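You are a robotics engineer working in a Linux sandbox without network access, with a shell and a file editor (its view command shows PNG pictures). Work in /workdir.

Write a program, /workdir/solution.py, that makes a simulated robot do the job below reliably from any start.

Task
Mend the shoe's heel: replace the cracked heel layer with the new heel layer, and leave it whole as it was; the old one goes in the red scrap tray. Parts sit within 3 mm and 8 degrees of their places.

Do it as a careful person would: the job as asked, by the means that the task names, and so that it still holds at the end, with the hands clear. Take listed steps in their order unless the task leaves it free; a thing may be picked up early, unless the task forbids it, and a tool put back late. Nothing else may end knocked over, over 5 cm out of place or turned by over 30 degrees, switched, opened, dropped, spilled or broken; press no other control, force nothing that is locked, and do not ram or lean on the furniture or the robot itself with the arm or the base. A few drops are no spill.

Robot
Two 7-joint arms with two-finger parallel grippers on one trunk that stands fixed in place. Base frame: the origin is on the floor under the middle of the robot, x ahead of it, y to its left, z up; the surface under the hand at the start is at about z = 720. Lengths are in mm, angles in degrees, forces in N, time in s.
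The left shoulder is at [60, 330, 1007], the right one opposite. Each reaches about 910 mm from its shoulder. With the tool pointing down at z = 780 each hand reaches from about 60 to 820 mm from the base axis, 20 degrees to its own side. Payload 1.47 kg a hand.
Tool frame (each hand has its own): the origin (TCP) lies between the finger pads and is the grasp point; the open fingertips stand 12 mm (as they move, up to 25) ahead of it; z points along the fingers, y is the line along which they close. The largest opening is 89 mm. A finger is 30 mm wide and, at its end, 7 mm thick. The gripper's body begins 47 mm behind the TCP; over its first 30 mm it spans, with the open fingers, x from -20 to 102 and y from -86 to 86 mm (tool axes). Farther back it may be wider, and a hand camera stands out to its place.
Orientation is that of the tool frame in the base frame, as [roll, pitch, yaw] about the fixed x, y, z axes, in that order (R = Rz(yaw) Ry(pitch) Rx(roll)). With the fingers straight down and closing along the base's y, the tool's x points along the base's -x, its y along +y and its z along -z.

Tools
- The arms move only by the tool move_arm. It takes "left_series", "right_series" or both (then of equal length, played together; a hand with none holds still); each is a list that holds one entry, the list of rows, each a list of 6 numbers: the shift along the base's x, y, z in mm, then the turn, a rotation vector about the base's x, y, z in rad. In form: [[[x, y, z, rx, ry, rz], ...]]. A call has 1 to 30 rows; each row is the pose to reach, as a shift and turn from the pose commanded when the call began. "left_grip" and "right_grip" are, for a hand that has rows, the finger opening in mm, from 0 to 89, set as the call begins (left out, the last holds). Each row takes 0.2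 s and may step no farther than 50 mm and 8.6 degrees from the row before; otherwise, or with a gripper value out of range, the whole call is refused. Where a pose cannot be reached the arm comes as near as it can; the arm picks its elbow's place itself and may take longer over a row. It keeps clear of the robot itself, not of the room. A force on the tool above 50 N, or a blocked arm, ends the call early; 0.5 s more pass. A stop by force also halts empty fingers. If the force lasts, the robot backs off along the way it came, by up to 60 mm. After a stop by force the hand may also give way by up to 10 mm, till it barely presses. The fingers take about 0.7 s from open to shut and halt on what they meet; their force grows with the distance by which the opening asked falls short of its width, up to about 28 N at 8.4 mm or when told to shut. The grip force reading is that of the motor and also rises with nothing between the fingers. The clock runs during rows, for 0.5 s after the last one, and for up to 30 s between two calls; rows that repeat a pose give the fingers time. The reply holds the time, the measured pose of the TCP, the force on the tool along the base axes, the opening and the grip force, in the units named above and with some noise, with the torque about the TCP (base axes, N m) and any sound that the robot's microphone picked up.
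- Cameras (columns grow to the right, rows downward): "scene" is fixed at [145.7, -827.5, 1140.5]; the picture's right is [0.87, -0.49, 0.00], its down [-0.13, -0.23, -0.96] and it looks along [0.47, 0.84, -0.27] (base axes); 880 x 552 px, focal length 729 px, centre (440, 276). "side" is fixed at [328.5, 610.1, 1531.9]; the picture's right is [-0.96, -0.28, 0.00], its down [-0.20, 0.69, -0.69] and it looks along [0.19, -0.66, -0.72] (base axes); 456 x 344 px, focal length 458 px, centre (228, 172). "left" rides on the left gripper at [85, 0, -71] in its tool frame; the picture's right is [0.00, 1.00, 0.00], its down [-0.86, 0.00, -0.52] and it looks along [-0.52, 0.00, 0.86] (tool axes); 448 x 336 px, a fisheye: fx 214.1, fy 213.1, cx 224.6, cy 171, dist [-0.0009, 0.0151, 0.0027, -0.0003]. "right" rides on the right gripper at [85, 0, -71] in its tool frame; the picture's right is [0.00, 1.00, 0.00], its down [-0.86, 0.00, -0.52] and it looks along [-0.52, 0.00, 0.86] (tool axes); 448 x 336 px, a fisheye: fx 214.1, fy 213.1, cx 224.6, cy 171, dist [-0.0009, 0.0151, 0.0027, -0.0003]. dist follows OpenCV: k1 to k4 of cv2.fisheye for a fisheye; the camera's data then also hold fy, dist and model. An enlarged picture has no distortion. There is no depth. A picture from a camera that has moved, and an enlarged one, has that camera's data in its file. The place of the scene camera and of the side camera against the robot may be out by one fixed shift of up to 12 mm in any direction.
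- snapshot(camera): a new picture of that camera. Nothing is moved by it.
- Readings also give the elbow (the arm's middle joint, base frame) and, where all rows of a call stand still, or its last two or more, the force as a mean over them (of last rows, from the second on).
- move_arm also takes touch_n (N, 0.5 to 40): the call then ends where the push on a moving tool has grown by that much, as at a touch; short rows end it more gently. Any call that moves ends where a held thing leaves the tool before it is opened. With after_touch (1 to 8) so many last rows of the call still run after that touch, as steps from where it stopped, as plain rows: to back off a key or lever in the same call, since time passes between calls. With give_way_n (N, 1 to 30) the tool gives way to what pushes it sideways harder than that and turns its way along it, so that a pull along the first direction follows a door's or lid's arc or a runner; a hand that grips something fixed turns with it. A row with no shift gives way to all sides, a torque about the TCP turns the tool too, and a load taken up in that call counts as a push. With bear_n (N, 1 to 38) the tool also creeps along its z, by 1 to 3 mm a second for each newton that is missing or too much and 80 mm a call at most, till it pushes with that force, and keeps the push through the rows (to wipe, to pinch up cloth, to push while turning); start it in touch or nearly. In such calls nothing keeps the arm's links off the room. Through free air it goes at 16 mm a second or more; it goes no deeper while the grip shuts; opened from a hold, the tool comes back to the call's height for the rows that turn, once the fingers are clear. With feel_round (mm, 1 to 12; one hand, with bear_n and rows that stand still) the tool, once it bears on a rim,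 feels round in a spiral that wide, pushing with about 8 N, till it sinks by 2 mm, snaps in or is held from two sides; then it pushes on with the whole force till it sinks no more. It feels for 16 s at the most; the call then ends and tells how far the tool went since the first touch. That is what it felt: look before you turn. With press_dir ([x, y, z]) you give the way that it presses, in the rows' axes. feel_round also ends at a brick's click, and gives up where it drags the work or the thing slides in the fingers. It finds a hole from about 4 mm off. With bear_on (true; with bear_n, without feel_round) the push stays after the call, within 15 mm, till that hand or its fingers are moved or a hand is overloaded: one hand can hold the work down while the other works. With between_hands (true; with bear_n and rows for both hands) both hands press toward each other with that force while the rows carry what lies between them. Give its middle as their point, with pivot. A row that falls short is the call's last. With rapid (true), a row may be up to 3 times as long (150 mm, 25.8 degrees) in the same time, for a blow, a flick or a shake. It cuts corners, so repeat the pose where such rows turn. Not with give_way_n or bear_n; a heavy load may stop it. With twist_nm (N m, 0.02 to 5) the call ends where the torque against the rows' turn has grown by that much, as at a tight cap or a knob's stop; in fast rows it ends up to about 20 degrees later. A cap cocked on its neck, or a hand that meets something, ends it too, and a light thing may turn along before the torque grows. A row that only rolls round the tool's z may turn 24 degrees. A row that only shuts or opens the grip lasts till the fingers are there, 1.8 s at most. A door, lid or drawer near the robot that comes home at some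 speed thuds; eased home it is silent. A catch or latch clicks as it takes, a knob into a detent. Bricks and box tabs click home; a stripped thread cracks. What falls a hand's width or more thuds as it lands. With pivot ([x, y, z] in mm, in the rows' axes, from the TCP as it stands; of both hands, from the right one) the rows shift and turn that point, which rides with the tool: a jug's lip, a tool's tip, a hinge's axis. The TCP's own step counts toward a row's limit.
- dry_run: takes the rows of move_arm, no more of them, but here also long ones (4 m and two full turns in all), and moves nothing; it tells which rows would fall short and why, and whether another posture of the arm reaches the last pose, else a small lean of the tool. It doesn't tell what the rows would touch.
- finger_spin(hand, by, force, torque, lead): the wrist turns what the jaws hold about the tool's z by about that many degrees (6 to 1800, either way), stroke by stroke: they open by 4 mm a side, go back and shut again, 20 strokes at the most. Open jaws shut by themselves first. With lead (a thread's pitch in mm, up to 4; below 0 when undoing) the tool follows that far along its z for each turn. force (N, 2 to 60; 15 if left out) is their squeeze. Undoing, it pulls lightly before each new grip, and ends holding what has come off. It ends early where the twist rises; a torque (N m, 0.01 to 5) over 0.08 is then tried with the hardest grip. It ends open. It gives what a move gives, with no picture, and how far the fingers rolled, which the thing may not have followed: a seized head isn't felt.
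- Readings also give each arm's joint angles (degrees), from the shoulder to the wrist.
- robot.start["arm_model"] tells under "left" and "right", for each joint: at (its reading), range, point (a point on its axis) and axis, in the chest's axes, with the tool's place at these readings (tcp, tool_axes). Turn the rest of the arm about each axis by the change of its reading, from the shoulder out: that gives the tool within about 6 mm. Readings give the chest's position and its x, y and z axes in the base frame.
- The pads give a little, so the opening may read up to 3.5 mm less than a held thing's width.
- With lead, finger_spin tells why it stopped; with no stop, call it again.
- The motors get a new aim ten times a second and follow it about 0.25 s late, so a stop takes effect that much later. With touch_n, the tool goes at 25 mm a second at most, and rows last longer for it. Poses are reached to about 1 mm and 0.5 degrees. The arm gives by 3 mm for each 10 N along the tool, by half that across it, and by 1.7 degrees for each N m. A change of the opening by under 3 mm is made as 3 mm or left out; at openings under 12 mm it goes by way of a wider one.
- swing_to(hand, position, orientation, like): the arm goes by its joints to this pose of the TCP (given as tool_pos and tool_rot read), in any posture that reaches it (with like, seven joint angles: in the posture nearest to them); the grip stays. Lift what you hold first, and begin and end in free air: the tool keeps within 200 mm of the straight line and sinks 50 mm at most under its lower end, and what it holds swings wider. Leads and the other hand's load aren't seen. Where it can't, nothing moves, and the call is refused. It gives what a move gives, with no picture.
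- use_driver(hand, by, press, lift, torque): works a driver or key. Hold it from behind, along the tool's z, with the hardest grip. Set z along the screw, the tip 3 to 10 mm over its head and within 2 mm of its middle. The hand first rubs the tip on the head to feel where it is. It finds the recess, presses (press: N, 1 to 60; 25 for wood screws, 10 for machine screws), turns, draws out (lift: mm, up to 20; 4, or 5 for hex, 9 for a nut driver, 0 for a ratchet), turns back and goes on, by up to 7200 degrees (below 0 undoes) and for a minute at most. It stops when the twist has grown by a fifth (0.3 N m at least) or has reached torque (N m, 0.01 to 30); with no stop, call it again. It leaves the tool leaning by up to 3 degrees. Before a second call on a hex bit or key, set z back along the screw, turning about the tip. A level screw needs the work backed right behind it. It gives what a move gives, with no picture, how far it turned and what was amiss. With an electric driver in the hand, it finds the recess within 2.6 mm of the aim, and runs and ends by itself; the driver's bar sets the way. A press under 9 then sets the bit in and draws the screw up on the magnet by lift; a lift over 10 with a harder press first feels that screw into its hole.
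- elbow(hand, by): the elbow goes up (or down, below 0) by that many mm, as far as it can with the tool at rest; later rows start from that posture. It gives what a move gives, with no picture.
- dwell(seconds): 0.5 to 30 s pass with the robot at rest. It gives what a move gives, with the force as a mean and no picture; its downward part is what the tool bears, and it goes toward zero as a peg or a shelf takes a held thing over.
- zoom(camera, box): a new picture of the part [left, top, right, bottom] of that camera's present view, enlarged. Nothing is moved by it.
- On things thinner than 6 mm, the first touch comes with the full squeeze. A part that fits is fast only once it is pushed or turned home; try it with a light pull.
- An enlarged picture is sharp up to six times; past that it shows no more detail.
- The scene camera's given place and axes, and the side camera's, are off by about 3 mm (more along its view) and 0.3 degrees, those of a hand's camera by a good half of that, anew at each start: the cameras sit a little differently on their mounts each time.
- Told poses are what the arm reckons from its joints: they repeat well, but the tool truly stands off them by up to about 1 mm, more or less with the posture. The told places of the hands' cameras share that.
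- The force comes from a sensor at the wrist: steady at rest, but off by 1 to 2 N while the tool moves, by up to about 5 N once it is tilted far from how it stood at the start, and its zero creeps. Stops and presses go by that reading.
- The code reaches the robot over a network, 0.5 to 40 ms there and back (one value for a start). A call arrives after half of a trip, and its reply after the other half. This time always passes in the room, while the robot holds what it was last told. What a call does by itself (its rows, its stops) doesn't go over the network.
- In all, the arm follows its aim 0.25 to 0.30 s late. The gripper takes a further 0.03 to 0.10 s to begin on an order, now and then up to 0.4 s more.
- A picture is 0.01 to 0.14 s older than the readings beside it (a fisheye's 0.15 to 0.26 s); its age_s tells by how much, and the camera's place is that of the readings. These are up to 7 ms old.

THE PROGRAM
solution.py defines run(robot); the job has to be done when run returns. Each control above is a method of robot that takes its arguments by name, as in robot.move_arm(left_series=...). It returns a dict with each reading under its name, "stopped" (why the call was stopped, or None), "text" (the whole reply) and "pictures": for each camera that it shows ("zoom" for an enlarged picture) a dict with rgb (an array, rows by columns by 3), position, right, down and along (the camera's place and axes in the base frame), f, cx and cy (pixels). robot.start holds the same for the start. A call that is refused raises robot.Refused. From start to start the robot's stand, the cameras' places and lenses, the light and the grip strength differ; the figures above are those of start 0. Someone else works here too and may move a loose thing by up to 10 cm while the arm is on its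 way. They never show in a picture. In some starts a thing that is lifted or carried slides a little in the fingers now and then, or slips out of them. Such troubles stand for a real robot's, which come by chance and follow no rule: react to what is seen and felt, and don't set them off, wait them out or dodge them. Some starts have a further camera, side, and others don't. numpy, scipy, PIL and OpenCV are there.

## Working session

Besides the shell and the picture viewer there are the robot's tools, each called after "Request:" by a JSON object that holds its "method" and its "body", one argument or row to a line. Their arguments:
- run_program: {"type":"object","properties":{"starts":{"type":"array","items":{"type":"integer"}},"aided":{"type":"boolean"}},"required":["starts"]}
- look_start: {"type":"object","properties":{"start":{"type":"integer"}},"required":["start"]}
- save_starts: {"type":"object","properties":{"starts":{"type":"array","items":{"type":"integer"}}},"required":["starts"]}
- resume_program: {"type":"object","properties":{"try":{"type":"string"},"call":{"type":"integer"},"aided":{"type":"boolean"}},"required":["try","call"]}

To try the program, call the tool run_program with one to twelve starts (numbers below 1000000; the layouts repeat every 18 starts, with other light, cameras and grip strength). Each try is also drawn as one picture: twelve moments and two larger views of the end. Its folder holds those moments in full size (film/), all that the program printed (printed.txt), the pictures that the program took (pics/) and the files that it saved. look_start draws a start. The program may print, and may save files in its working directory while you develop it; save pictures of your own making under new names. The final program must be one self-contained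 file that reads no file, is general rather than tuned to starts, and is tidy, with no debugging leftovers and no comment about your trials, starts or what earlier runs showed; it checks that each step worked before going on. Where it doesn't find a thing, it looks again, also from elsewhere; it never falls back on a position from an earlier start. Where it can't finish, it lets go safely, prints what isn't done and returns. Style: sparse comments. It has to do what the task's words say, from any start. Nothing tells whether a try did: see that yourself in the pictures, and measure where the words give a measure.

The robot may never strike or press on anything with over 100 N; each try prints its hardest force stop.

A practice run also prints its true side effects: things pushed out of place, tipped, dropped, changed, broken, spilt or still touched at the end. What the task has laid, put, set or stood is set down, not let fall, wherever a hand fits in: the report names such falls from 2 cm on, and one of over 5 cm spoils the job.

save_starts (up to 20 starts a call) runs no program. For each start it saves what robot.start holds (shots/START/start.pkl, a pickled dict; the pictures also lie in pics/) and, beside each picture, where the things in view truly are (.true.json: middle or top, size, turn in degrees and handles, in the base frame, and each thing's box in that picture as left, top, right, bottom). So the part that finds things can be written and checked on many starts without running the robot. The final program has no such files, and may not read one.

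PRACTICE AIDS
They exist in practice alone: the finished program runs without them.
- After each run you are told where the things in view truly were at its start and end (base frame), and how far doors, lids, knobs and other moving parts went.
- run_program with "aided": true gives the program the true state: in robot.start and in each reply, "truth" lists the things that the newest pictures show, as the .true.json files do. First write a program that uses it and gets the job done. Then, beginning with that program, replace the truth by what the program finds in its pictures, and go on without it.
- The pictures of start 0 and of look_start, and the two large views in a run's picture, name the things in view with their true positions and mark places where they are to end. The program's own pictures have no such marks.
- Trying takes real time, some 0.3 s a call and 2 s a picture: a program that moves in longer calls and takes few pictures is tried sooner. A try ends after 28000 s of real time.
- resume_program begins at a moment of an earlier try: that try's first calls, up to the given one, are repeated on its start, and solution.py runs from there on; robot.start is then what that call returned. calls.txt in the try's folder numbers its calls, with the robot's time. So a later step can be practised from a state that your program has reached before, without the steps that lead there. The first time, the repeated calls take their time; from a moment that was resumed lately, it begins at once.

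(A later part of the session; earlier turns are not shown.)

```bash
cd /workdir && ls && wc -l src/*.py && cat build.py rs.sh ed.py && cat src/a_geometry.py
```

```text
aided1.py
bak
base.py
build.py
dev.py
dv.py
dv2.py
ed.py
m.png
m0.png
m1.png
m2.png
mont.py
pics
rs.sh
runs
shots
solution.py
src
start0
summ.py
t1.py
t2.py
t3.py
t4.py
t5.py
t6.py
vt.py
x_drop.py
x_flip.py
x_lean.py
x_meet.py
x_tip.py
x_weight.py
  169 src/a_geometry.py
  226 src/b_vision.py
  101 src/c_search.py
  171 src/d_hand.py
  159 src/e_bench.py
  510 src/f_job.py
 1336 total
import glob,sys
s=''.join(open(f).read() for f in sorted(glob.glob('/workdir/src/*.py')))
if len(sys.argv)>1:
    s+=open('/workdir/dev.py').read()+f"VERBOSE={'v' in sys.argv[1]}\n"
    for f in sys.argv[2:]: s+=open(f).read()
open('/workdir/solution.py','w').write(s); compile(s,'solution.py','exec')
#!/bin/bash
# summary of a batch
for d in runs/$1_*; do echo "== $d"; grep -h "INJ dropped\|PRINT\|^END\|^pick_up\|Error\|left the tool" $d/log.txt | grep -v "injected drop" | sed 's/PRINT //; s/stopped in row.*held thing/SLIP/; s/F \[.*SLIP/SLIP/' | cut -c1-${2:-130} | grep -v "^pick_up.*\[ 4\.   0\.  1[45]\.6\]"; done
def sub(p, a, b):
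    p='/workdir/src/'+p; s=open(p).read(); assert s.count(a)>=1, (p,a); open(p,'w').write(s.replace(a,b))
def cut(p, a, b, new):
    p='/workdir/src/'+p; s=open(p).read(); i=s.index(a); j=s.index(b,i); open(p,'w').write(s[:i]+new+s[j:])
"""Mends the shoe's heel: cap off, cracked layer into the scrap tray, new layer on, cap pressed home."""
from functools import lru_cache
from itertools import islice, product

import cv2
import numpy as np
from scipy.spatial.transform import Rotation

UP = np.array([0.0, 0.0, 1.0])
TABLE_Z = 720.0
BOARD_THICKNESS, BOARD_RIM = 10.0, 9.0
HEEL_HEIGHT = 120.0
# The shoe on its stand, in the heel's frame: boxes, and upright ovals (x of the middle, half axes, z from and to).
SHOE_BOXES = (([0, -38, -92], [75, 38, -22]), ([75, -42, -72], [130, 42, -18]), ([-15, -3, 0], [17, 3, 5]))
SHOE_OVALS = ((0, 36, 38, -92, -22), (148, 76, 49, -55, -14), (46, 30, 20, -120, -90), (44, 88, 66, -120, -111))
RISER = ([-19, -19, -20], [19, 19, -9])  # the block under the new layer, in its frame
TRAY_SIZE, TRAY_FLOOR = np.array([130.0, 110.0, 28.0]), 4.0
WORKSPACE = ((200, -520), (760, 520))
MAP_STEP = 2.0

# A part's frame: origin in the middle of its upper face, x toward the straight edge, z out of that face.
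WIDTH, LENGTH = 58.0, 56.0
THICKNESS = {"cap": 10.0, "old": 9.0, "new": 9.0, "heel": 9.0}
CHAMFER = {"cap": 1.0, "old": 0.6, "new": 0.6, "heel": 0.6}
PEG_LENGTH = 14.5
HOLES = np.array([[-12.0, 0, 0], [14.0, 0, 0]])
COLOURS = {"cap": (0.74, 0.48, 0.6), "old": (1.6, 1.0, 1.18), "new": (2.8, 1.47, 1.23), "heel": (2.0, 0.91, 0.75)}
NAMES = {"cap": "heel cap", "old": "cracked layer", "new": "new layer", "heel": "heel"}

OPEN, GRIP = 68.0, 45.0
HOVER = 60.0
SIDE_GIVE = 0.15  # mm that the arm gives to each N across the tool
GOOD_FIT, FAIR_FIT = 0.66, 0.52  # to find a part, and to confirm it where it is known to be
TRIES = 10
SEAT_TRIES = ((0, 0), (1.3, 0), (-1.3, 0), (0, 1.3), (0, -1.3), (2.4, 0), (-2.4, 0), (1.4, 1.4), (-1.4, -1.4),
              (1.4, -1.4), (-1.4, 1.4))


class Trouble(Exception):
    """A step cannot be finished."""


class Setback(Exception):
    """A step went wrong and may be tried again."""


class Pose:
    def __init__(self, p, R=None):
        self.p = np.array(p, float)
        self.R = np.eye(3) if R is None else np.array(R, float)

    def __mul__(self, other):
        return Pose(self.p + self.R @ other.p, self.R @ other.R)

    def inv(self):
        return Pose(-self.R.T @ self.p, self.R.T)

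    def apply(self, points):
        return np.asarray(points, float) @ self.R.T + self.p

    def local(self, points):
        return (np.asarray(points, float) - self.p) @ self.R

    def shifted(self, by):
        return Pose(self.p + by, self.R)

    def raised(self, by):
        return Pose(self.p + by * UP, self.R)

    def backed(self, by):
        return Pose(self.p - by * self.R[:, 2], self.R)

    def at_height(self, z):
        return Pose([self.p[0], self.p[1], z], self.R)

    def levelled(self):
        return Pose(self.p, turn("z", self.yaw))

    @property
    def yaw(self):
        return np.degrees(np.arctan2(self.R[1, 0] - self.R[0, 1], self.R[0, 0] + self.R[1, 1]))

    @property
    def tilt(self):
        return np.degrees(np.arccos(np.clip(self.R[2, 2], -1, 1)))


def turn(axis, degrees):
    return Rotation.from_euler(axis, degrees, degrees=True).as_matrix()


def pointing_down(p, yaw, lean=0.0):
    return Pose(p, turn("z", yaw) @ turn("y", 180 + lean))


def angle_between(a, b):
    return np.degrees(Rotation.from_matrix(a.R.T @ b.R).magnitude())


def distance(a, b):
    return np.linalg.norm(a.p - b.p)


def unit(v):
    return v / (np.linalg.norm(v, axis=-1, keepdims=True) + 1e-12)


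def grid(*axes):
    return np.stack(np.meshgrid(*axes, indexing="ij"), -1).reshape(-1, len(axes))


def box_gap(points, low, high):
    return np.maximum(np.subtract(low, points), np.subtract(points, high)).max(-1)


def tip_reach(opening):
    """How far the fingertips stand ahead of the TCP."""
    return float(np.interp(opening, [0, 30, 50, 58, 64, 70, 80, 89], [25, 25, 23.5, 22.4, 21.1, 19.6, 16.4, 12]))


def outline(step):
    """Points round a part and their outward normals."""
    r = WIDTH / 2
    centre = r - LENGTH / 2
    a = np.radians(np.linspace(90, 270, int(np.pi * r / step)))
    normals = [np.c_[np.cos(a), np.sin(a)]]
    points = [normals[0] * r + [centre, 0]]
    along = np.arange(centre + step, LENGTH / 2 - 1.5, step)
    for side in (-1, 1):
        points.append(np.c_[along, np.full(len(along), side * r)])
        normals.append(np.tile([0.0, side], (len(along), 1)))
    across = np.linspace(2 - r, r - 2, int(WIDTH / step))
    points.append(np.c_[np.full(len(across), LENGTH / 2), across])
    normals.append(np.tile([1.0, 0.0], (len(across), 1)))
    return [np.c_[np.vstack(v), np.zeros(sum(map(len, v)))] for v in (points, normals)]


def turned_over(kind):
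    return Pose(-THICKNESS[kind] * UP, turn("x", 180))


def facing(kind, part, eye):
    """A part's frame laid in whichever of its two faces is turned to an eye."""
    return part if part.local(eye)[2] > -THICKNESS[kind] / 2 else part * turned_over(kind)


def middle(kind, part):
    return part.apply(-THICKNESS[kind] / 2 * UP)


def rim_points(kind):
    rim = outline(6.0)[0]
    return np.vstack([rim, rim - THICKNESS[kind] * UP])


def outline_gap(points):
    """How far points (in a part's frame) lie outside its outline."""
    x, y = points[..., 0], points[..., 1]
    return np.maximum(x - LENGTH / 2, np.hypot(np.minimum(x - (WIDTH - LENGTH) / 2, 0), y) - WIDTH / 2)


def face_points(step, margin):
    points = grid(np.arange(-28, 29, step), np.arange(-28, 29, step), [0.0])
    return points[outline_gap(points) < -margin]


def surroundings(part, margin):
    reach = WIDTH / 2 + margin + 8
    return part.apply(grid([-reach, 0, reach], [-reach, 0, reach], [-10, 0]))
```

```bash
cd /workdir && cat src/b_vision.py
```

```text
class View:
    """A picture of a hand's camera, with what the hand itself hides in it."""

    def __init__(self, picture, tool, opening, offset, load=None):
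        self.picture, self.tool, self.opening, self.load = picture, tool, opening, load
        self.position = np.array(picture["position"], float) + tool.R @ offset
        self.axes = np.array([picture[k] for k in ("right", "down", "along")], float)
        self.rgb = picture["rgb"].astype(np.float32)
        self.smooth = cv2.GaussianBlur(self.rgb, (0, 0), 0.9)
        self._tensor = None

    def project(self, points):
        return project(self.picture, (np.asarray(points, float) - self.position) @ self.axes.T)

    def scale(self, point):
        """Pixels per millimetre at a point."""
        return self.picture["f"] / np.linalg.norm(point - self.position)

    def shows(self, points):
        q = self.project(points)
        rows, cols = self.rgb.shape[:2]
        seen = (q > 3).all(-1) & (q < [cols - 4, rows - 4]).all(-1)
        seen &= unit(points - self.position) @ self.axes[2] > 0.45
        tip, half = tip_reach(self.opening), self.opening / 2
        boxes = [([-45, -100, -140], [38, 100, -43])]
        for low, high in (([-16.5, half - 1, tip - 46], [16.5, half + 9, tip + 1.5]),
                          ([-17, half, tip - 50], [17, half + 16, tip - 12]),
                          ([-19, half + 1, -60], [19, half + 24, tip - 30]),
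                          ([-19, half + 1, -80], [19, 90, tip - 48])):
            boxes += [(low, high), ([low[0], -high[1], low[2]], [high[0], -low[1], high[2]])]
        eye = self.tool.local(self.position)
        ray = self.tool.local(points) - eye + 1e-9
        if self.load is not None:
            corners = self.load.apply(grid([-31, 31], [-32, 32], [-12, 2]))
            boxes.append((corners.min(0), corners.max(0)))
        for low, high in boxes:
            a, b = (np.array(low) - eye) / ray, (np.array(high) - eye) / ray
            enter, leave = np.minimum(a, b).max(-1), np.maximum(a, b).min(-1)
            seen &= ~((enter < leave) & (enter < 1) & (leave > 0))
        return seen

    def colours(self, points):
        return sample(self.smooth, self.project(points))

    def edge_strength(self, q, normal):
        """From 0 to 1: how clearly an edge with this normal passes each pixel."""
        if self._tensor is None:
            image = np.log(cv2.GaussianBlur(self.rgb, (0, 0), 1.8) + 25)
            gx, gy = np.gradient(image, axis=1), np.gradient(image, axis=0)
            self._tensor = np.dstack([(gx * gx).sum(2), (gx * gy).sum(2), (gy * gy).sum(2)])
        j = sample(self._tensor, q)
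        nx, ny = normal[..., 0], normal[..., 1]
        across = np.maximum(j[..., 0] * nx * nx + 2 * j[..., 1] * nx * ny + j[..., 2] * ny * ny, 0)
        s = np.maximum(np.sqrt(across) - 1.5 * np.sqrt(np.maximum(j[..., 0] + j[..., 2] - across, 0)), 0)
        return s / (s + 0.04)


def project(camera, local):
    x, y, z = local[..., 0], local[..., 1], local[..., 2]
    if camera.get("model") == "fisheye":
        r = np.hypot(x, y) + 1e-9
        t = np.arctan2(r, z)
        k = t * (1 + sum(c * t ** (2 * i + 2) for i, c in enumerate(camera["dist"]))) / r
    else:
        k = 1 / np.maximum(z, 1e-3)
    return np.stack([camera["cx"] + camera["f"] * k * x, camera["cy"] + camera.get("fy", camera["f"]) * k * y], -1)


def sample(image, q):
    flat = np.asarray(q, np.float32).reshape(-1, 2)
    rows = -(-len(flat) // 512)
    padded = np.zeros((max(rows, 1) * 512, 2), np.float32)
    padded[:len(flat)] = np.clip(flat, -10, 5000) - 0.5
    out = cv2.remap(image, padded.reshape(-1, 512, 2), None, cv2.INTER_LINEAR, borderMode=cv2.BORDER_REPLICATE)
    return out.reshape(len(padded), -1)[:len(flat)].reshape(*np.shape(q)[:-1], -1)


def image_normals(view, points, tangents):
    q = view.project(points)
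    t = unit(view.project(points + 0.2 * tangents) - q)
    return q, np.stack([t[..., 1], -t[..., 0]], -1)


def part_edges(kind, eye, step):
    """The edges of a part that an eye (in the part's frame) sees: points, tangents and weights."""
    c, depth = CHAMFER[kind], THICKNESS[kind]
    if eye[2] < -depth / 2:
        over = turned_over(kind)
        points, tangents, weights = part_edges(kind, over.local(eye), step)
        return over.apply(points), tangents @ over.R.T, weights
    rim, normal = outline(step)
    tangent = np.cross(UP, normal)
    facing = ((eye - rim) * normal).sum(1) / max(eye[2], 1.0)
    wall = facing > 0
    upper = np.where((facing < -1)[:, None], rim - c * normal, rim - c * UP)
    lower = np.where((facing > 1)[:, None], rim - c * normal - depth * UP, rim - (depth - c) * UP)
    crease = facing > 0.2
    points = [upper[~wall], lower[wall], (rim - c * UP)[crease]]
    tangents = [tangent[~wall], tangent[wall], tangent[crease]]
    faint = 0.3 if kind == "heel" else 1.0
    weight = np.where(normal[:, 0] > 0.9, faint, 1.0)
    weights = [weight[~wall], faint * weight[wall], 0.4 * weight[crease]]
    return np.vstack(points), np.vstack(tangents), np.concatenate(weights)


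def nearest_edges(view, q, normal, reach):
    """Along each normal, the offset in pixels to the most likely edge, and its clearness."""
    s = np.arange(-np.ceil(reach) - 2, np.ceil(reach) + 2.1, 0.5)
    along = np.stack([-normal[:, 1], normal[:, 0]], -1)
    line = q[:, None] + s[None, :, None] * normal[:, None]
    profile = sum(sample(view.smooth, line + d * along[:, None]) for d in (-2, 0, 2)) / 3
    slope = np.linalg.norm(profile[:, 3:] - profile[:, :-3], axis=2) / 1.5
    s = (s[3:] + s[:-3]) / 2
    contrast = slope / (profile[:, 2:-1].mean(2) + 25)
    clear = (contrast ** 2 / (contrast ** 2 + 0.035 ** 2))[:, 1:-1]
    peak = (slope[:, 1:-1] >= slope[:, :-2]) & (slope[:, 1:-1] > slope[:, 2:])
    merit = peak * clear * contrast[:, 1:-1] ** 0.3 * np.exp(-0.5 * (s[1:-1] / (0.7 * reach)) ** 2)
    i, row = merit.argmax(1) + 1, np.arange(len(q))
    a, b, c = slope[row, i - 1], slope[row, i], slope[row, i + 1]
    fine = np.clip(0.25 * (a - c) / np.minimum(a - 2 * b + c, -1e-6), -0.25, 0.25)
    return s[i] + fine, clear[row, i - 1] * peak[row, i - 1]


def fit_edges(view, edges, start, sigma, reaches, masked=True):
    """Moves a pose till the model's edges lie on those in the picture; returns it and the share that agrees.

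    sigma: how far each of the shifts (mm) and turns (degrees) in the model's axes may be expected to go."""
    pose, agreement = start, 0.0
    prior = 1 / np.asarray(sigma, float) ** 2
    for reach in reaches:
        local, tangent, weight = edges(pose.local(view.position))
        seen = view.shows(pose.apply(local)) if masked else np.ones(len(local), bool)
        if seen.mean() < 0.4:
            return pose, 0.0
        local, tangent, weight = local[seen], tangent[seen], weight[seen]
        points, px = pose.apply(local), view.scale(pose.p)
        q, normal = image_normals(view, points, tangent @ pose.R.T)
        offset, clear = nearest_edges(view, q, normal, max(reach * px, 1.5))
        slope = np.stack([((view.project(points + 0.1 * e) - q) * normal).sum(1) for e in pose.R.T], 1) * 10 / px
        rows, errors = np.c_[slope, np.radians(np.cross(local, slope))], offset / px
        gone = np.r_[pose.R.T @ (pose.p - start.p), Rotation.from_matrix(start.R.T @ pose.R).as_rotvec(degrees=True)]
        change = np.zeros(6)
        for _ in range(5):
            w = 4 * weight * clear / (1 + ((errors - rows @ change) / (0.3 * reach)) ** 2) ** 1.5
            change = np.linalg.solve(rows.T * w @ rows + np.diag(prior), rows.T * w @ errors - prior * gone)
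        pose = pose * Pose(change[:3], Rotation.from_rotvec(change[3:], degrees=True).as_matrix())
        agreement = (weight * clear * np.exp(-0.5 * ((errors - rows @ change) / 0.3) ** 2)).sum() / weight.sum()
    return pose, agreement


def finger_edges(opening):
    """The fingers' outlines in the tool frame."""
    tip, half = tip_reach(opening) - 1.7, opening / 2
    points, tangents = [], []
    for a, b, n in (((-11, half, tip - 0.5), (11, half, tip - 0.5), 16),
                    ((-14.35, half, tip - 36), (-14.35, half, tip - 4), 20),
                    ((14.15, half + 2.8, tip), (14.15, half + 5.5, tip), 6)):
        for side in (-1, 1):
            line = np.linspace(a, b, n) * [1, side, 1]
            points.append(line)
            tangents.append(np.tile(unit(line[-1] - line[0]), (n, 1)))
    return np.vstack(points), np.vstack(tangents), np.ones(sum(map(len, points)))


def steps(extent, step):
    n = int(np.ceil(extent / step))
    return np.linspace(-extent, extent, 2 * n + 1) if n else np.zeros(1)


def likely_poses(view, edges, start, shifts, turns, count, masked=True):
    """The best few of a grid of poses, by how well their edges are seen."""
    found = []
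    for rotation in turns:
        pose = Pose(start.p, start.R @ rotation)
        local, tangent, weight = edges(pose.local(view.position))
        points = pose.apply(local)
        weight = weight * (view.shows(points) if masked else 1)
        _, normal = image_normals(view, points, tangent @ pose.R.T)
        score = view.edge_strength(view.project(points + shifts[:, None]), normal) @ weight / (weight.sum() + 1e-9)
        found += [(score[i], pose.shifted(shifts[i])) for i in np.argsort(-score)[:12]]
    best = []
    for _, pose in sorted(found, key=lambda f: -f[0]):
        if all(distance(pose, b) > 2.5 or angle_between(pose, b) > 6 for b in best):
            best.append(pose)
            if len(best) == count:
                break
    return best


def search_shifts(view, point, aside, deep, coarse):
    """Shifts across the line of sight and along it."""
    ray = unit(point - view.position)
    right = unit(np.cross(view.axes[1], ray))
    across = steps(aside, 1.2 * coarse)
    along = steps(deep, coarse * np.linalg.norm(point - view.position) / 35)
    return grid(across, across, along) @ np.array([right, np.cross(ray, right), ray])


def camera_offset(view):
    """How far the camera truly sits from its told place, from where it sees the pads; None if they are unclear."""
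    def edges(_):
        return finger_edges(view.opening)

    shifts = grid(*[steps(6, 1.0)] * 3) @ view.tool.R.T
    fits = [fit_edges(view, edges, pose, [5, 5, 5, 0.01, 0.01, 0.01], (1.5, 1, 0.7, 0.7), masked=False)
            for pose in likely_poses(view, edges, view.tool, shifts, [np.eye(3)], 5, masked=False)]
    pose, agreement = max(fits, key=lambda f: f[1])
    return -view.tool.local(pose.p) if agreement > 0.7 else None


def fit_part(view, kind, guess, aside=6.0, deep=4.0, yaw=5.0, pitch=0.0, roll=0.0, squeeze=1.0):
    """Looks for a part within these bounds (mm, degrees) of a guess; returns its pose and how well that agrees."""
    def edges(step):
        def seen_from(eye):
            points, tangents, weights = part_edges(kind, eye, step)
            return points * squeeze, tangents, weights
        return seen_from

    coarse = 2.0 if max(pitch, roll) > 20 else 1.0
    turns = [turn("zyx", a) for a in grid(steps(yaw, 4 * coarse), steps(pitch, 5 * coarse), steps(roll, 5 * coarse))]
    seeds = likely_poses(view, edges(3.0), guess, search_shifts(view, guess.p, aside, deep, coarse), turns, 10)
    sigma = [6, 6, 6, max(roll, 0.05), max(pitch, 0.05), 6]
    return max((fit_edges(view, edges(1.5), seed, sigma, (2 * coarse, 2, 1.5, 1, 0.7, 0.7)) for seed in seeds),
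               key=lambda f: f[1])
```

```bash
cd /workdir && cat src/c_search.py src/d_hand.py
```

```text
def is_green(rgb):
    r, g, b = np.moveaxis(rgb, -1, 0)
    return (g > 1.2 * r + 4) & (g > 1.03 * b) & (g > 25)


def is_red(rgb):
    r, g, b = np.moveaxis(rgb, -1, 0)
    return (r > 2.1 * g + 10) & (r > 1.8 * b) & (b > 0.6 * g)


def colour_gap(rgb, green, kind):
    """How unlike a colour is to a part's, both taken against the board's green; shade counts less than hue."""
    d = np.log((rgb + 2) / (green + 2) / COLOURS[kind])
    shade = d.mean(-1, keepdims=True)
    return np.hypot(shade[..., 0] / 0.35, np.linalg.norm(d - shade, axis=-1) / 0.09)


def face_colour(view, pose):
    points = pose.apply(face_points(4, 4))
    seen = view.shows(points)
    return np.median(view.colours(points[seen] if seen.sum() > 10 else points), 0)


def true_frame(view, kind, part):
    """Layers are alike on both faces, but the cap has holes only in its underside."""
    if kind != "cap":
        return part if part.tilt < 100 else part * turned_over(kind)
    face = facing(kind, part, view.position)
    if unit(face.local(view.position))[2] < 0.4 or not view.shows(face.apply(HOLES)).all():
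        return part
    spot, shifts = grid([-1, 0, 1], [-1, 0, 1], [0]), grid(steps(2, 1), steps(2, 1), [0])
    dark = view.colours(face.apply(HOLES[:, None, None] + shifts[:, None] + spot)).mean((2, 3)).min(1)
    plain = np.median(view.colours(face.apply(HOLES[:, None] + 5 * spot)).mean(2), 1)
    return face * turned_over(kind) if (dark / plain).mean() < 0.66 else face


def top_view(view, area, z):
    """The picture as seen from straight above at one height: places, colours and what is in sight."""
    xs, ys = (np.arange(low, high, MAP_STEP) for low, high in zip(*area))
    points = grid(xs, ys, [z]).reshape(len(xs), len(ys), 3)
    return points, view.colours(points), view.shows(points)


def rectangles(points, mask, seen):
    """The mask's patches, largest first: pose (x along the long side), size and whether it is wholly in sight."""
    mask = cv2.morphologyEx((mask & seen).astype(np.uint8), cv2.MORPH_OPEN, np.ones((3, 3), np.uint8))
    count, labels, stats, _ = cv2.connectedComponentsWithStats(mask)
    by_hidden = cv2.dilate((~seen).astype(np.uint8), np.ones((5, 5), np.uint8)) > 0
    for i in sorted(range(1, count), key=lambda i: -stats[i, cv2.CC_STAT_AREA])[:3]:
        patch = labels == i
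        centre, size, angle = cv2.minAreaRect(points[patch][:, :2].astype(np.float32))
        pose = Pose([*centre, points[0, 0, 2]], turn("z", angle if size[0] > size[1] else angle + 90))
        yield pose, np.sort(size)[::-1], (patch & by_hidden).sum() < 20


def find_board(view):
    """The board's pose, size and colour, or None."""
    points, rgb, seen = top_view(view, WORKSPACE, TABLE_Z + BOARD_THICKNESS)
    green = is_green(rgb) & seen
    for pose, size, _ in rectangles(points, green, seen):
        if size[0] > 300 and size[1] > 150:
            return pose, size, np.median(rgb[green], 0)
    return None


def find_tray(view, area, z):
    points, rgb, seen = top_view(view, area, z + TRAY_SIZE[2] / 2)
    for pose, size, whole in rectangles(points, is_red(rgb), seen):
        if whole and (abs(size - TRAY_SIZE[:2] - 8) < 22).all():
            return pose.at_height(z)
    return None


def part_candidates(view, kind, green, area, z, count=3):
    """Where something of a part's outline and colour may lie at this height: (score, pose), best first."""
    points, rgb, seen = top_view(view, area, z)
    image = np.log(cv2.GaussianBlur(rgb, (0, 0), 0.8) + 25)
    gx, gy = np.gradient(image, axis=0), np.gradient(image, axis=1)
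    pad = int(45 / MAP_STEP)
    edges = []
    for a in np.radians(np.arange(0, 180, 15)):
        across = np.linalg.norm(gx * np.cos(a) + gy * np.sin(a), axis=2)
        along = np.linalg.norm(gy * np.cos(a) - gx * np.sin(a), axis=2)
        s = np.maximum(across - 1.5 * along, 0).astype(np.float32)
        edges.append(np.pad(np.where(seen, s / (s + 0.05), np.float32(0.2)), pad))
    rim, normal = outline(3.0)
    yaws, scores = np.arange(0, 360, 8), []
    for yaw in yaws:
        cells = np.round((rim @ turn("z", yaw).T)[:, :2] / MAP_STEP).astype(int) + pad
        ways = np.round((np.degrees(np.arctan2(normal[:, 1], normal[:, 0])) + yaw) / 15).astype(int) % 12
        scores.append(sum(edges[w][i:i + seen.shape[0], j:j + seen.shape[1]] for (i, j), w in zip(cells, ways)))
    likeness = np.exp(-0.5 * (colour_gap(rgb, green, kind) / 3) ** 2) * seen
    score = np.max(scores, 0) / len(rim) * cv2.blur(likeness, (int(40 / MAP_STEP) | 1,) * 2)
    found = []
    for _ in range(count):
        cell = np.unravel_index(score.argmax(), score.shape)
        found.append((score[cell], Pose(points[cell], turn("z", yaws[np.argmax([s[cell] for s in scores])]))))
        score[np.linalg.norm(points - points[cell], axis=2) < 15] = 0
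    return found


class Hand:
    """One arm with its gripper and camera."""

    def __init__(self, robot, side):
        self.robot, self.side, self.reply = robot, side, robot.start
        self.sign = 1 if side == "left" else -1
        self.wrist_middle = 155.0 if side == "left" else -145.0
        self.lens = robot.start["pictures"][side]
        axes = np.array([self.lens[k] for k in ("right", "down", "along")], float)
        self.mount = self.pose.inv() * Pose(self.lens["position"], axes.T)
        self.offset = np.zeros(3)
        self.held = self.load = None
        self.sounds = []

    def read(self, name):
        return np.array(self.reply[f"{self.side}_{name}"], float)

    @property
    def pose(self):
        return Pose(self.read("tool_pos"), turn("xyz", self.read("tool_rot")))

    @property
    def opening(self):
        return float(self.read("grip_width"))

    @property
    def force(self):
        return self.read("ft_force")

    def heard(self, sound):
        return any(sound in line for line in self.sounds)

    def grips(self):
        return WIDTH - 7 < self.opening < WIDTH + 3 and self.read("grip_force") > 8

    def holds_by_sides(self):
        return abs(self.load.R[1, 1]) > 0.7

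    def heading(self, pose):
        """The tool's turn about the vertical, counted the way that the wrist can wind."""
        yaw = (pose * pointing_down(np.zeros(3), 0)).yaw
        return self.wrist_middle + (yaw - self.wrist_middle + 180) % 360 - 180

    def path(self, goals, pace, turn_pace=8.0):
        poses = [self.pose]
        for goal in goals:
            ends = []
            for pose in (poses[-1], goal):
                heading = self.heading(pose)
                lean = Rotation.from_matrix(turn("z", -heading) @ pose.R @ turn("y", 180)).as_rotvec(degrees=True)
                ends.append(np.r_[pose.p, heading, lean])
            way = ends[1] - ends[0]
            count = max(np.linalg.norm(way[:3]) / pace, (abs(way[3]) + np.linalg.norm(way[4:])) / turn_pace, 1)
            for v in np.linspace(*ends, int(np.ceil(count)) + 1)[1:]:
                lean = Rotation.from_rotvec(v[4:], degrees=True).as_matrix()
                poses.append(Pose(v[:3], turn("z", v[3]) @ lean @ turn("y", 180)))
        return poses

    def series(self, rows):
        return {f"{self.side}_series": [[[float(v) for v in row] for row in rows]]}

    def play(self, rows, grip=None, touch=None):
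        """Returns whether the rows ended at a touch."""
        options = {} if touch is None else {"touch_n": touch}
        if grip is not None:
            options[f"{self.side}_grip"] = float(grip)
        try:
            self.reply = self.robot.move_arm(**self.series(rows), **options)
        except self.robot.Refused:
            raise Setback("the arm refused a move") from None
        self.sounds += [line for line in self.reply["text"].splitlines() if line.startswith("heard")]
        stopped = self.reply["stopped"] or ""
        if self.held and ("left the tool" in stopped or not self.grips()):
            self.held = self.load = None
            raise Setback("it slipped out of the fingers")
        if stopped and touch is None:
            raise Setback("the arm was stopped")
        return bool(stopped)

    def move(self, *goals, pace=35.0, grip=None, touch=None):
        """Returns whether it ended at a touch."""
        poses = self.path(goals, pace)
        for first in range(0, len(poses) - 1, 20):
            rows = [row_between(poses[first], pose) for pose in poses[first + 1:first + 21]]
            if first + 21 >= len(poses):
                rows += rows[-1:] * 2
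            if self.play(rows, grip, touch):
                return True
        if distance(self.pose, goals[-1]) > 8 or angle_between(self.pose, goals[-1]) > 4:
            raise Setback("the arm fell short")
        return False

    def nudge(self, shift=(0, 0, 0), grip=None):
        """A step from the pose last commanded, for use in contact."""
        self.play([[*shift, 0, 0, 0]] * 3, grip)

    def bear(self, at_rest, step, done):
        """Pushes (step below 0) or pulls along the vertical till done(force, height gained), giving way sideways.

        It ends with the load taken off; returns whether it was done before the arm's limit."""
        start, sent = self.pose.p, np.zeros(3)
        for count in range(40):
            force = self.force - at_rest
            finished = done(force[2], self.pose.p[2] - start[2])
            if finished or abs(force[2]) > 42:
                break
            shift = np.r_[SIDE_GIVE * force[:2], step if count else 0.0]
            self.nudge(shift)
            sent += shift
        if abs(force[2]) > 3:
            self.nudge(self.pose.p - start - sent)
        return finished

    def reaches(self, *goals):
        if any(abs(self.heading(goal) - self.wrist_middle) > 160 for goal in goals):
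            return False
        poses = next(p for p in (self.path(goals, 35 * k, 8 * k) for k in range(1, 20)) if len(p) <= 31)
        rows = [row_between(poses[0], pose) for pose in poses[1:]]
        return "fall short" not in self.robot.dry_run(**self.series(rows))["text"]

    def look(self, points=None):
        """The whole picture, or an enlarged one of these points; None if they are out of sight."""
        if points is None:
            picture = self.robot.snapshot(camera=self.side)["pictures"][self.side]
        else:
            q = project(self.lens, (self.pose * self.mount).local(points))
            low, high = (np.clip(v, 0, self.lens["rgb"].shape[1::-1]) for v in (q.min(0), q.max(0)))
            if (high - low < 16).any():
                return None
            picture = self.robot.zoom(camera=self.side, box=[int(v) for v in (*low, *high)])["pictures"]["zoom"]
        return View(picture, self.pose, self.opening, self.offset, self.load)


def row_between(start, end):
    return [*(end.p - start.p), *Rotation.from_matrix(end.R @ start.R.T).as_rotvec()]


def gripper_points():
    """Points of the open gripper (tool frame), and the room that each needs."""
    tip, half = tip_reach(WIDTH), OPEN / 2
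    boxes = (([-15, half, tip - 20], [15, half + 8, tip]),
             ([-15, half, tip - 46], [15, half + 15, tip - 20]),
             ([-12, half, -45], [12, half + 32, tip - 46]),
             ([-12, 30, -85], [12, 86, -45]),
             ([-30, 0, -160], [30, 56, -47]),
             ([-58, 0, -130], [-30, 20, -90]),
             ([30, 0, -115], [102, 14, -58]),
             ([-40, 0, -250], [40, 40, -160]))
    points = np.vstack([grid(*[np.linspace(a, b, int((b - a) / 12) + 2) for a, b in zip(*box)]) for box in boxes])
    points = np.vstack([points, points * [1, -1, 1]])
    return points, np.clip((tip - points[:, 2]) / 4, 0.5, 6)


def grip_pose(kind, spin=0, lean=0, x=None, short=2.2):
    """A tool pose in a part's frame, with the fingers' lowest corner at x and just short of its far face."""
    x = 4 * (spin % 180 == 0) if x is None else x
    corner = Pose([-15 * np.sign(lean), 0, tip_reach(WIDTH)])
    return pointing_down([x, 0, short - THICKNESS[kind]], spin, lean) * corner.inv()


@lru_cache(None)
def grip_options(kind):
    """The ways to take a part from either face, the plainest first."""
    options = []
    for lean, (spin, cost) in product((0, 18, -18, 32, -32, 46, 56), ((0, 0), (180, 1.5), (90, 2), (270, 2))):
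        for x, short in product((4, 14, 23) if spin % 180 == 0 else (0,), (2.2, 4.5)):
            options.append((cost + abs(lean) / 6 + x / 15 + 2 * short, grip_pose(kind, spin, lean, x, short)))
    grips = [grip for _, grip in sorted(options, key=lambda o: o[0])]
    return grips + [turned_over(kind) * grip for grip in grips]
```

```bash
cd /workdir && cat src/e_bench.py
```

```text
class Bench:
    """What is known of the things on the table. The heel's frame lies in its bare top, x toward the toe."""

    def __init__(self):
        self.board = self.board_size = self.green = self.heel = self.tray = self.riser = None
        self.floor = TABLE_Z + BOARD_THICKNESS
        self.stack = ["old", "cap"]
        self.loose = {}
        self.gripper, self.room = gripper_points()

    @property
    def stack_height(self):
        return sum(THICKNESS[kind] for kind in self.stack)

    @property
    def top_kind(self):
        return self.stack[-1] if self.stack else "heel"

    @property
    def top(self):
        return self.heel.raised(self.stack_height)

    @property
    def safe_z(self):
        return self.floor + HEEL_HEIGHT + 36

    def area(self, margin):
        corners = self.board.apply(grid([-0.5, 0.5], [-0.5, 0.5], [0]) * [*self.board_size, 0])[:, :2]
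        return corners.min(0) - margin, corners.max(0) + margin

    def landing_levels(self):
        """The areas and heights where a fallen part may have come to rest."""
        low, high = self.area(110)
        shoe = self.heel.apply(grid([-80, 270], [-90, 90], [0]))[:, :2]
        on_shoe = [((shoe.min(0), shoe.max(0)), self.heel.p[2] + z) for z in (-16, 12)]
        return [((low + [55, 0], high), self.floor + 2)] + on_shoe

    def over_heel(self, part):
        x, y, z = self.heel.local(part.p)
        return np.hypot(x, y) < 30 and z > -5

    def off_board(self, points):
        return (abs(self.board.local(points)[:, :2]) - self.board_size / 2 - BOARD_RIM).max(1)

    def off_tray(self, points):
        return (abs(self.tray.local(points)[:, :2]) - TRAY_SIZE[:2] / 2).max(1)

    def in_tray(self, kind, part):
        points = part.apply(rim_points(kind))
        return self.off_tray(points).max() < 3 and middle(kind, part)[2] < self.floor + TRAY_SIZE[2] - 6

    def ground(self, points):
        z = np.where(self.off_board(points) < 0, self.floor, self.floor - BOARD_THICKNESS)
        return z if self.tray is None else z + TRAY_FLOOR * (self.off_tray(points) < 0)

    def settled(self, kind, part, eye):
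        """A measured pose, made level and moved along the line of sight onto the ground where it is nearly so."""
        for face in (Pose(np.zeros(3)), turned_over(kind)):
            if (part * face).tilt < 3:
                part = (part * face).levelled() * face
        points = part.apply(rim_points(kind) * [0.8, 0.8, 1])
        gap = (points[:, 2] - self.ground(points)).min()
        ray = unit(part.p - eye)
        return part.shifted(ray / min(ray[2], -0.8) * -gap) if -14 < gap < 2.5 else part

    def gaps(self, points, without):
        """How far points are from everything but one part."""
        z = points[:, 2] - self.floor
        behind_board = np.maximum(self.area(80)[1][0] - points[:, 0], z - 120)
        gaps = [z + BOARD_THICKNESS, np.maximum(self.off_board(points), z), behind_board]
        if self.tray is not None:
            off = self.off_tray(points)
            gaps += [np.maximum(abs(off + 2) - 2, z - TRAY_SIZE[2]), np.maximum(off, z - TRAY_FLOOR)]
        if self.riser is not None:
            gaps.append(box_gap(self.riser.local(points), *RISER))
        p = self.heel.local(points)
        z = p[:, 2]
        gaps += [box_gap(p, *box) for box in SHOE_BOXES]
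        for x, a, b, low, high in SHOE_OVALS:
            gaps.append(np.max([(np.hypot((p[:, 0] - x) / a, p[:, 1] / b) - 1) * min(a, b), low - z, z - high], 0))
        height = sum(THICKNESS[kind] for kind in self.stack if kind != without)
        gaps.append(np.max([outline_gap(p), z - height, -30 - z], 0))
        for kind, part in self.loose.items():
            if kind != without:
                p = part.local(points)
                gaps.append(np.max([outline_gap(p), p[:, 2], -THICKNESS[kind] - p[:, 2]], 0))
        return np.min(gaps, 0)

    def fits(self, tool, kind, spare=0.0):
        """Whether the gripper has room at a pose and on its way there."""
        above = tool.backed(HOVER)
        poses = [tool, tool.backed(HOVER / 3), tool.backed(HOVER * 2 / 3), above, above.raised(40), above.raised(80)]
        room = self.room + spare * (self.room > 3)
        return tool.R[2, 2] < -0.3 and all((self.gaps(pose.apply(self.gripper), kind) > room).all() for pose in poses)

    def grips(self, kind, part):
        """The grips that have room at a part, first those with room to spare."""
        grips = [grip for grip in grip_options(kind) if self.fits(part * grip, kind)]
        return sorted(grips, key=lambda grip: not self.fits(part * grip, kind, spare=6))

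    def roomy_goals(self, kind, grip, goals):
        """The goals at which a grip has room, first those with room to spare; on the heel it has to be upright."""
        tight = []
        for goal in goals:
            tool = (goal * grip).raised(2)
            if (tool.tilt > 170 or not self.over_heel(goal)) and self.fits(tool, kind):
                if self.fits(tool, kind, spare=6):
                    yield goal
                else:
                    tight.append(goal)
        yield from tight

    def clear_height(self, tool, load):
        """The TCP's height at which a tool so turned passes over everything with its load."""
        points = self.gripper if load is None else np.vstack([self.gripper, load.apply(outline(6.0)[0] - 5 * UP)])
        return tool.p[2] + self.safe_z - tool.apply(points)[:, 2].min()

    def detour(self, start, goal):
        """Points that lead a load past the shoe rather than over it."""
        a, b = self.heel.local(start.p), self.heel.local(goal.p)
        if max(a[0], b[0]) < 45 or np.hypot(*(a - b)[:2]) < 80:
            return []
        side = 100 * np.sign(self.heel.local(np.zeros(3))[1])
        return [self.heel.apply([min(end[0], 230), side, 0]) for end in (a, b) if end[1] / side < 0.9]

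    def free_spots(self, kind, near):
        """A few places on the board with room round a part: near a point, and well away from the table's edge."""
        low, high = self.area(-45)
        spots = grid(*[np.arange(a, b, 8.0) for a, b in zip(low, high)], [self.floor])
        cost = np.linalg.norm(spots[:, :2] - near[:2], axis=1) + 2 * np.maximum(low[0] + 60 - spots[:, 0], 0)
        ring = outline(12.0)[0] * 1.75 + 5 * UP
        found = []
        for spot in spots[np.argsort(cost)]:
            if all(np.linalg.norm(spot - other) > 45 for other in found) and self.gaps(spot + ring, kind).min() > 0:
                plain = Pose(spot + THICKNESS[kind] * UP, self.heel.R) * grip_pose(kind)
                if self.fits(plain, kind, spare=8):
                    found.append(spot)
            if len(found) == 5:
                break
        return found

    def resting_poses(self, kind, near):
        return [Pose(spot + THICKNESS[kind] * UP, turn("z", self.heel.yaw + spin))
                for spot in self.free_spots(kind, near) for spin in (0, 180, 90, 270)]

    def meeting_poses(self, side):
        """Poses of a part in free air between the hands, with its upper face turned to one side."""
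        for x, swing, spin in product((450, 510, 400), (0, 25, -25), (0, 90, 180, 270)):
            yield Pose([x, 0, self.safe_z + 130], turn("z", swing) @ turn("x", -90 * side) @ turn("z", spin))

    def tray_poses(self, kind):
        place = self.tray.p + (TRAY_FLOOR + THICKNESS[kind]) * UP
        spins = sorted(range(-180, 180, 15), key=lambda spin: abs(spin - 1))
        return [Pose(place, turn("z", self.heel.yaw + spin)) for spin in spins]

    def seat_poses(self, kind):
        return [self.top.raised(THICKNESS[kind])]
```

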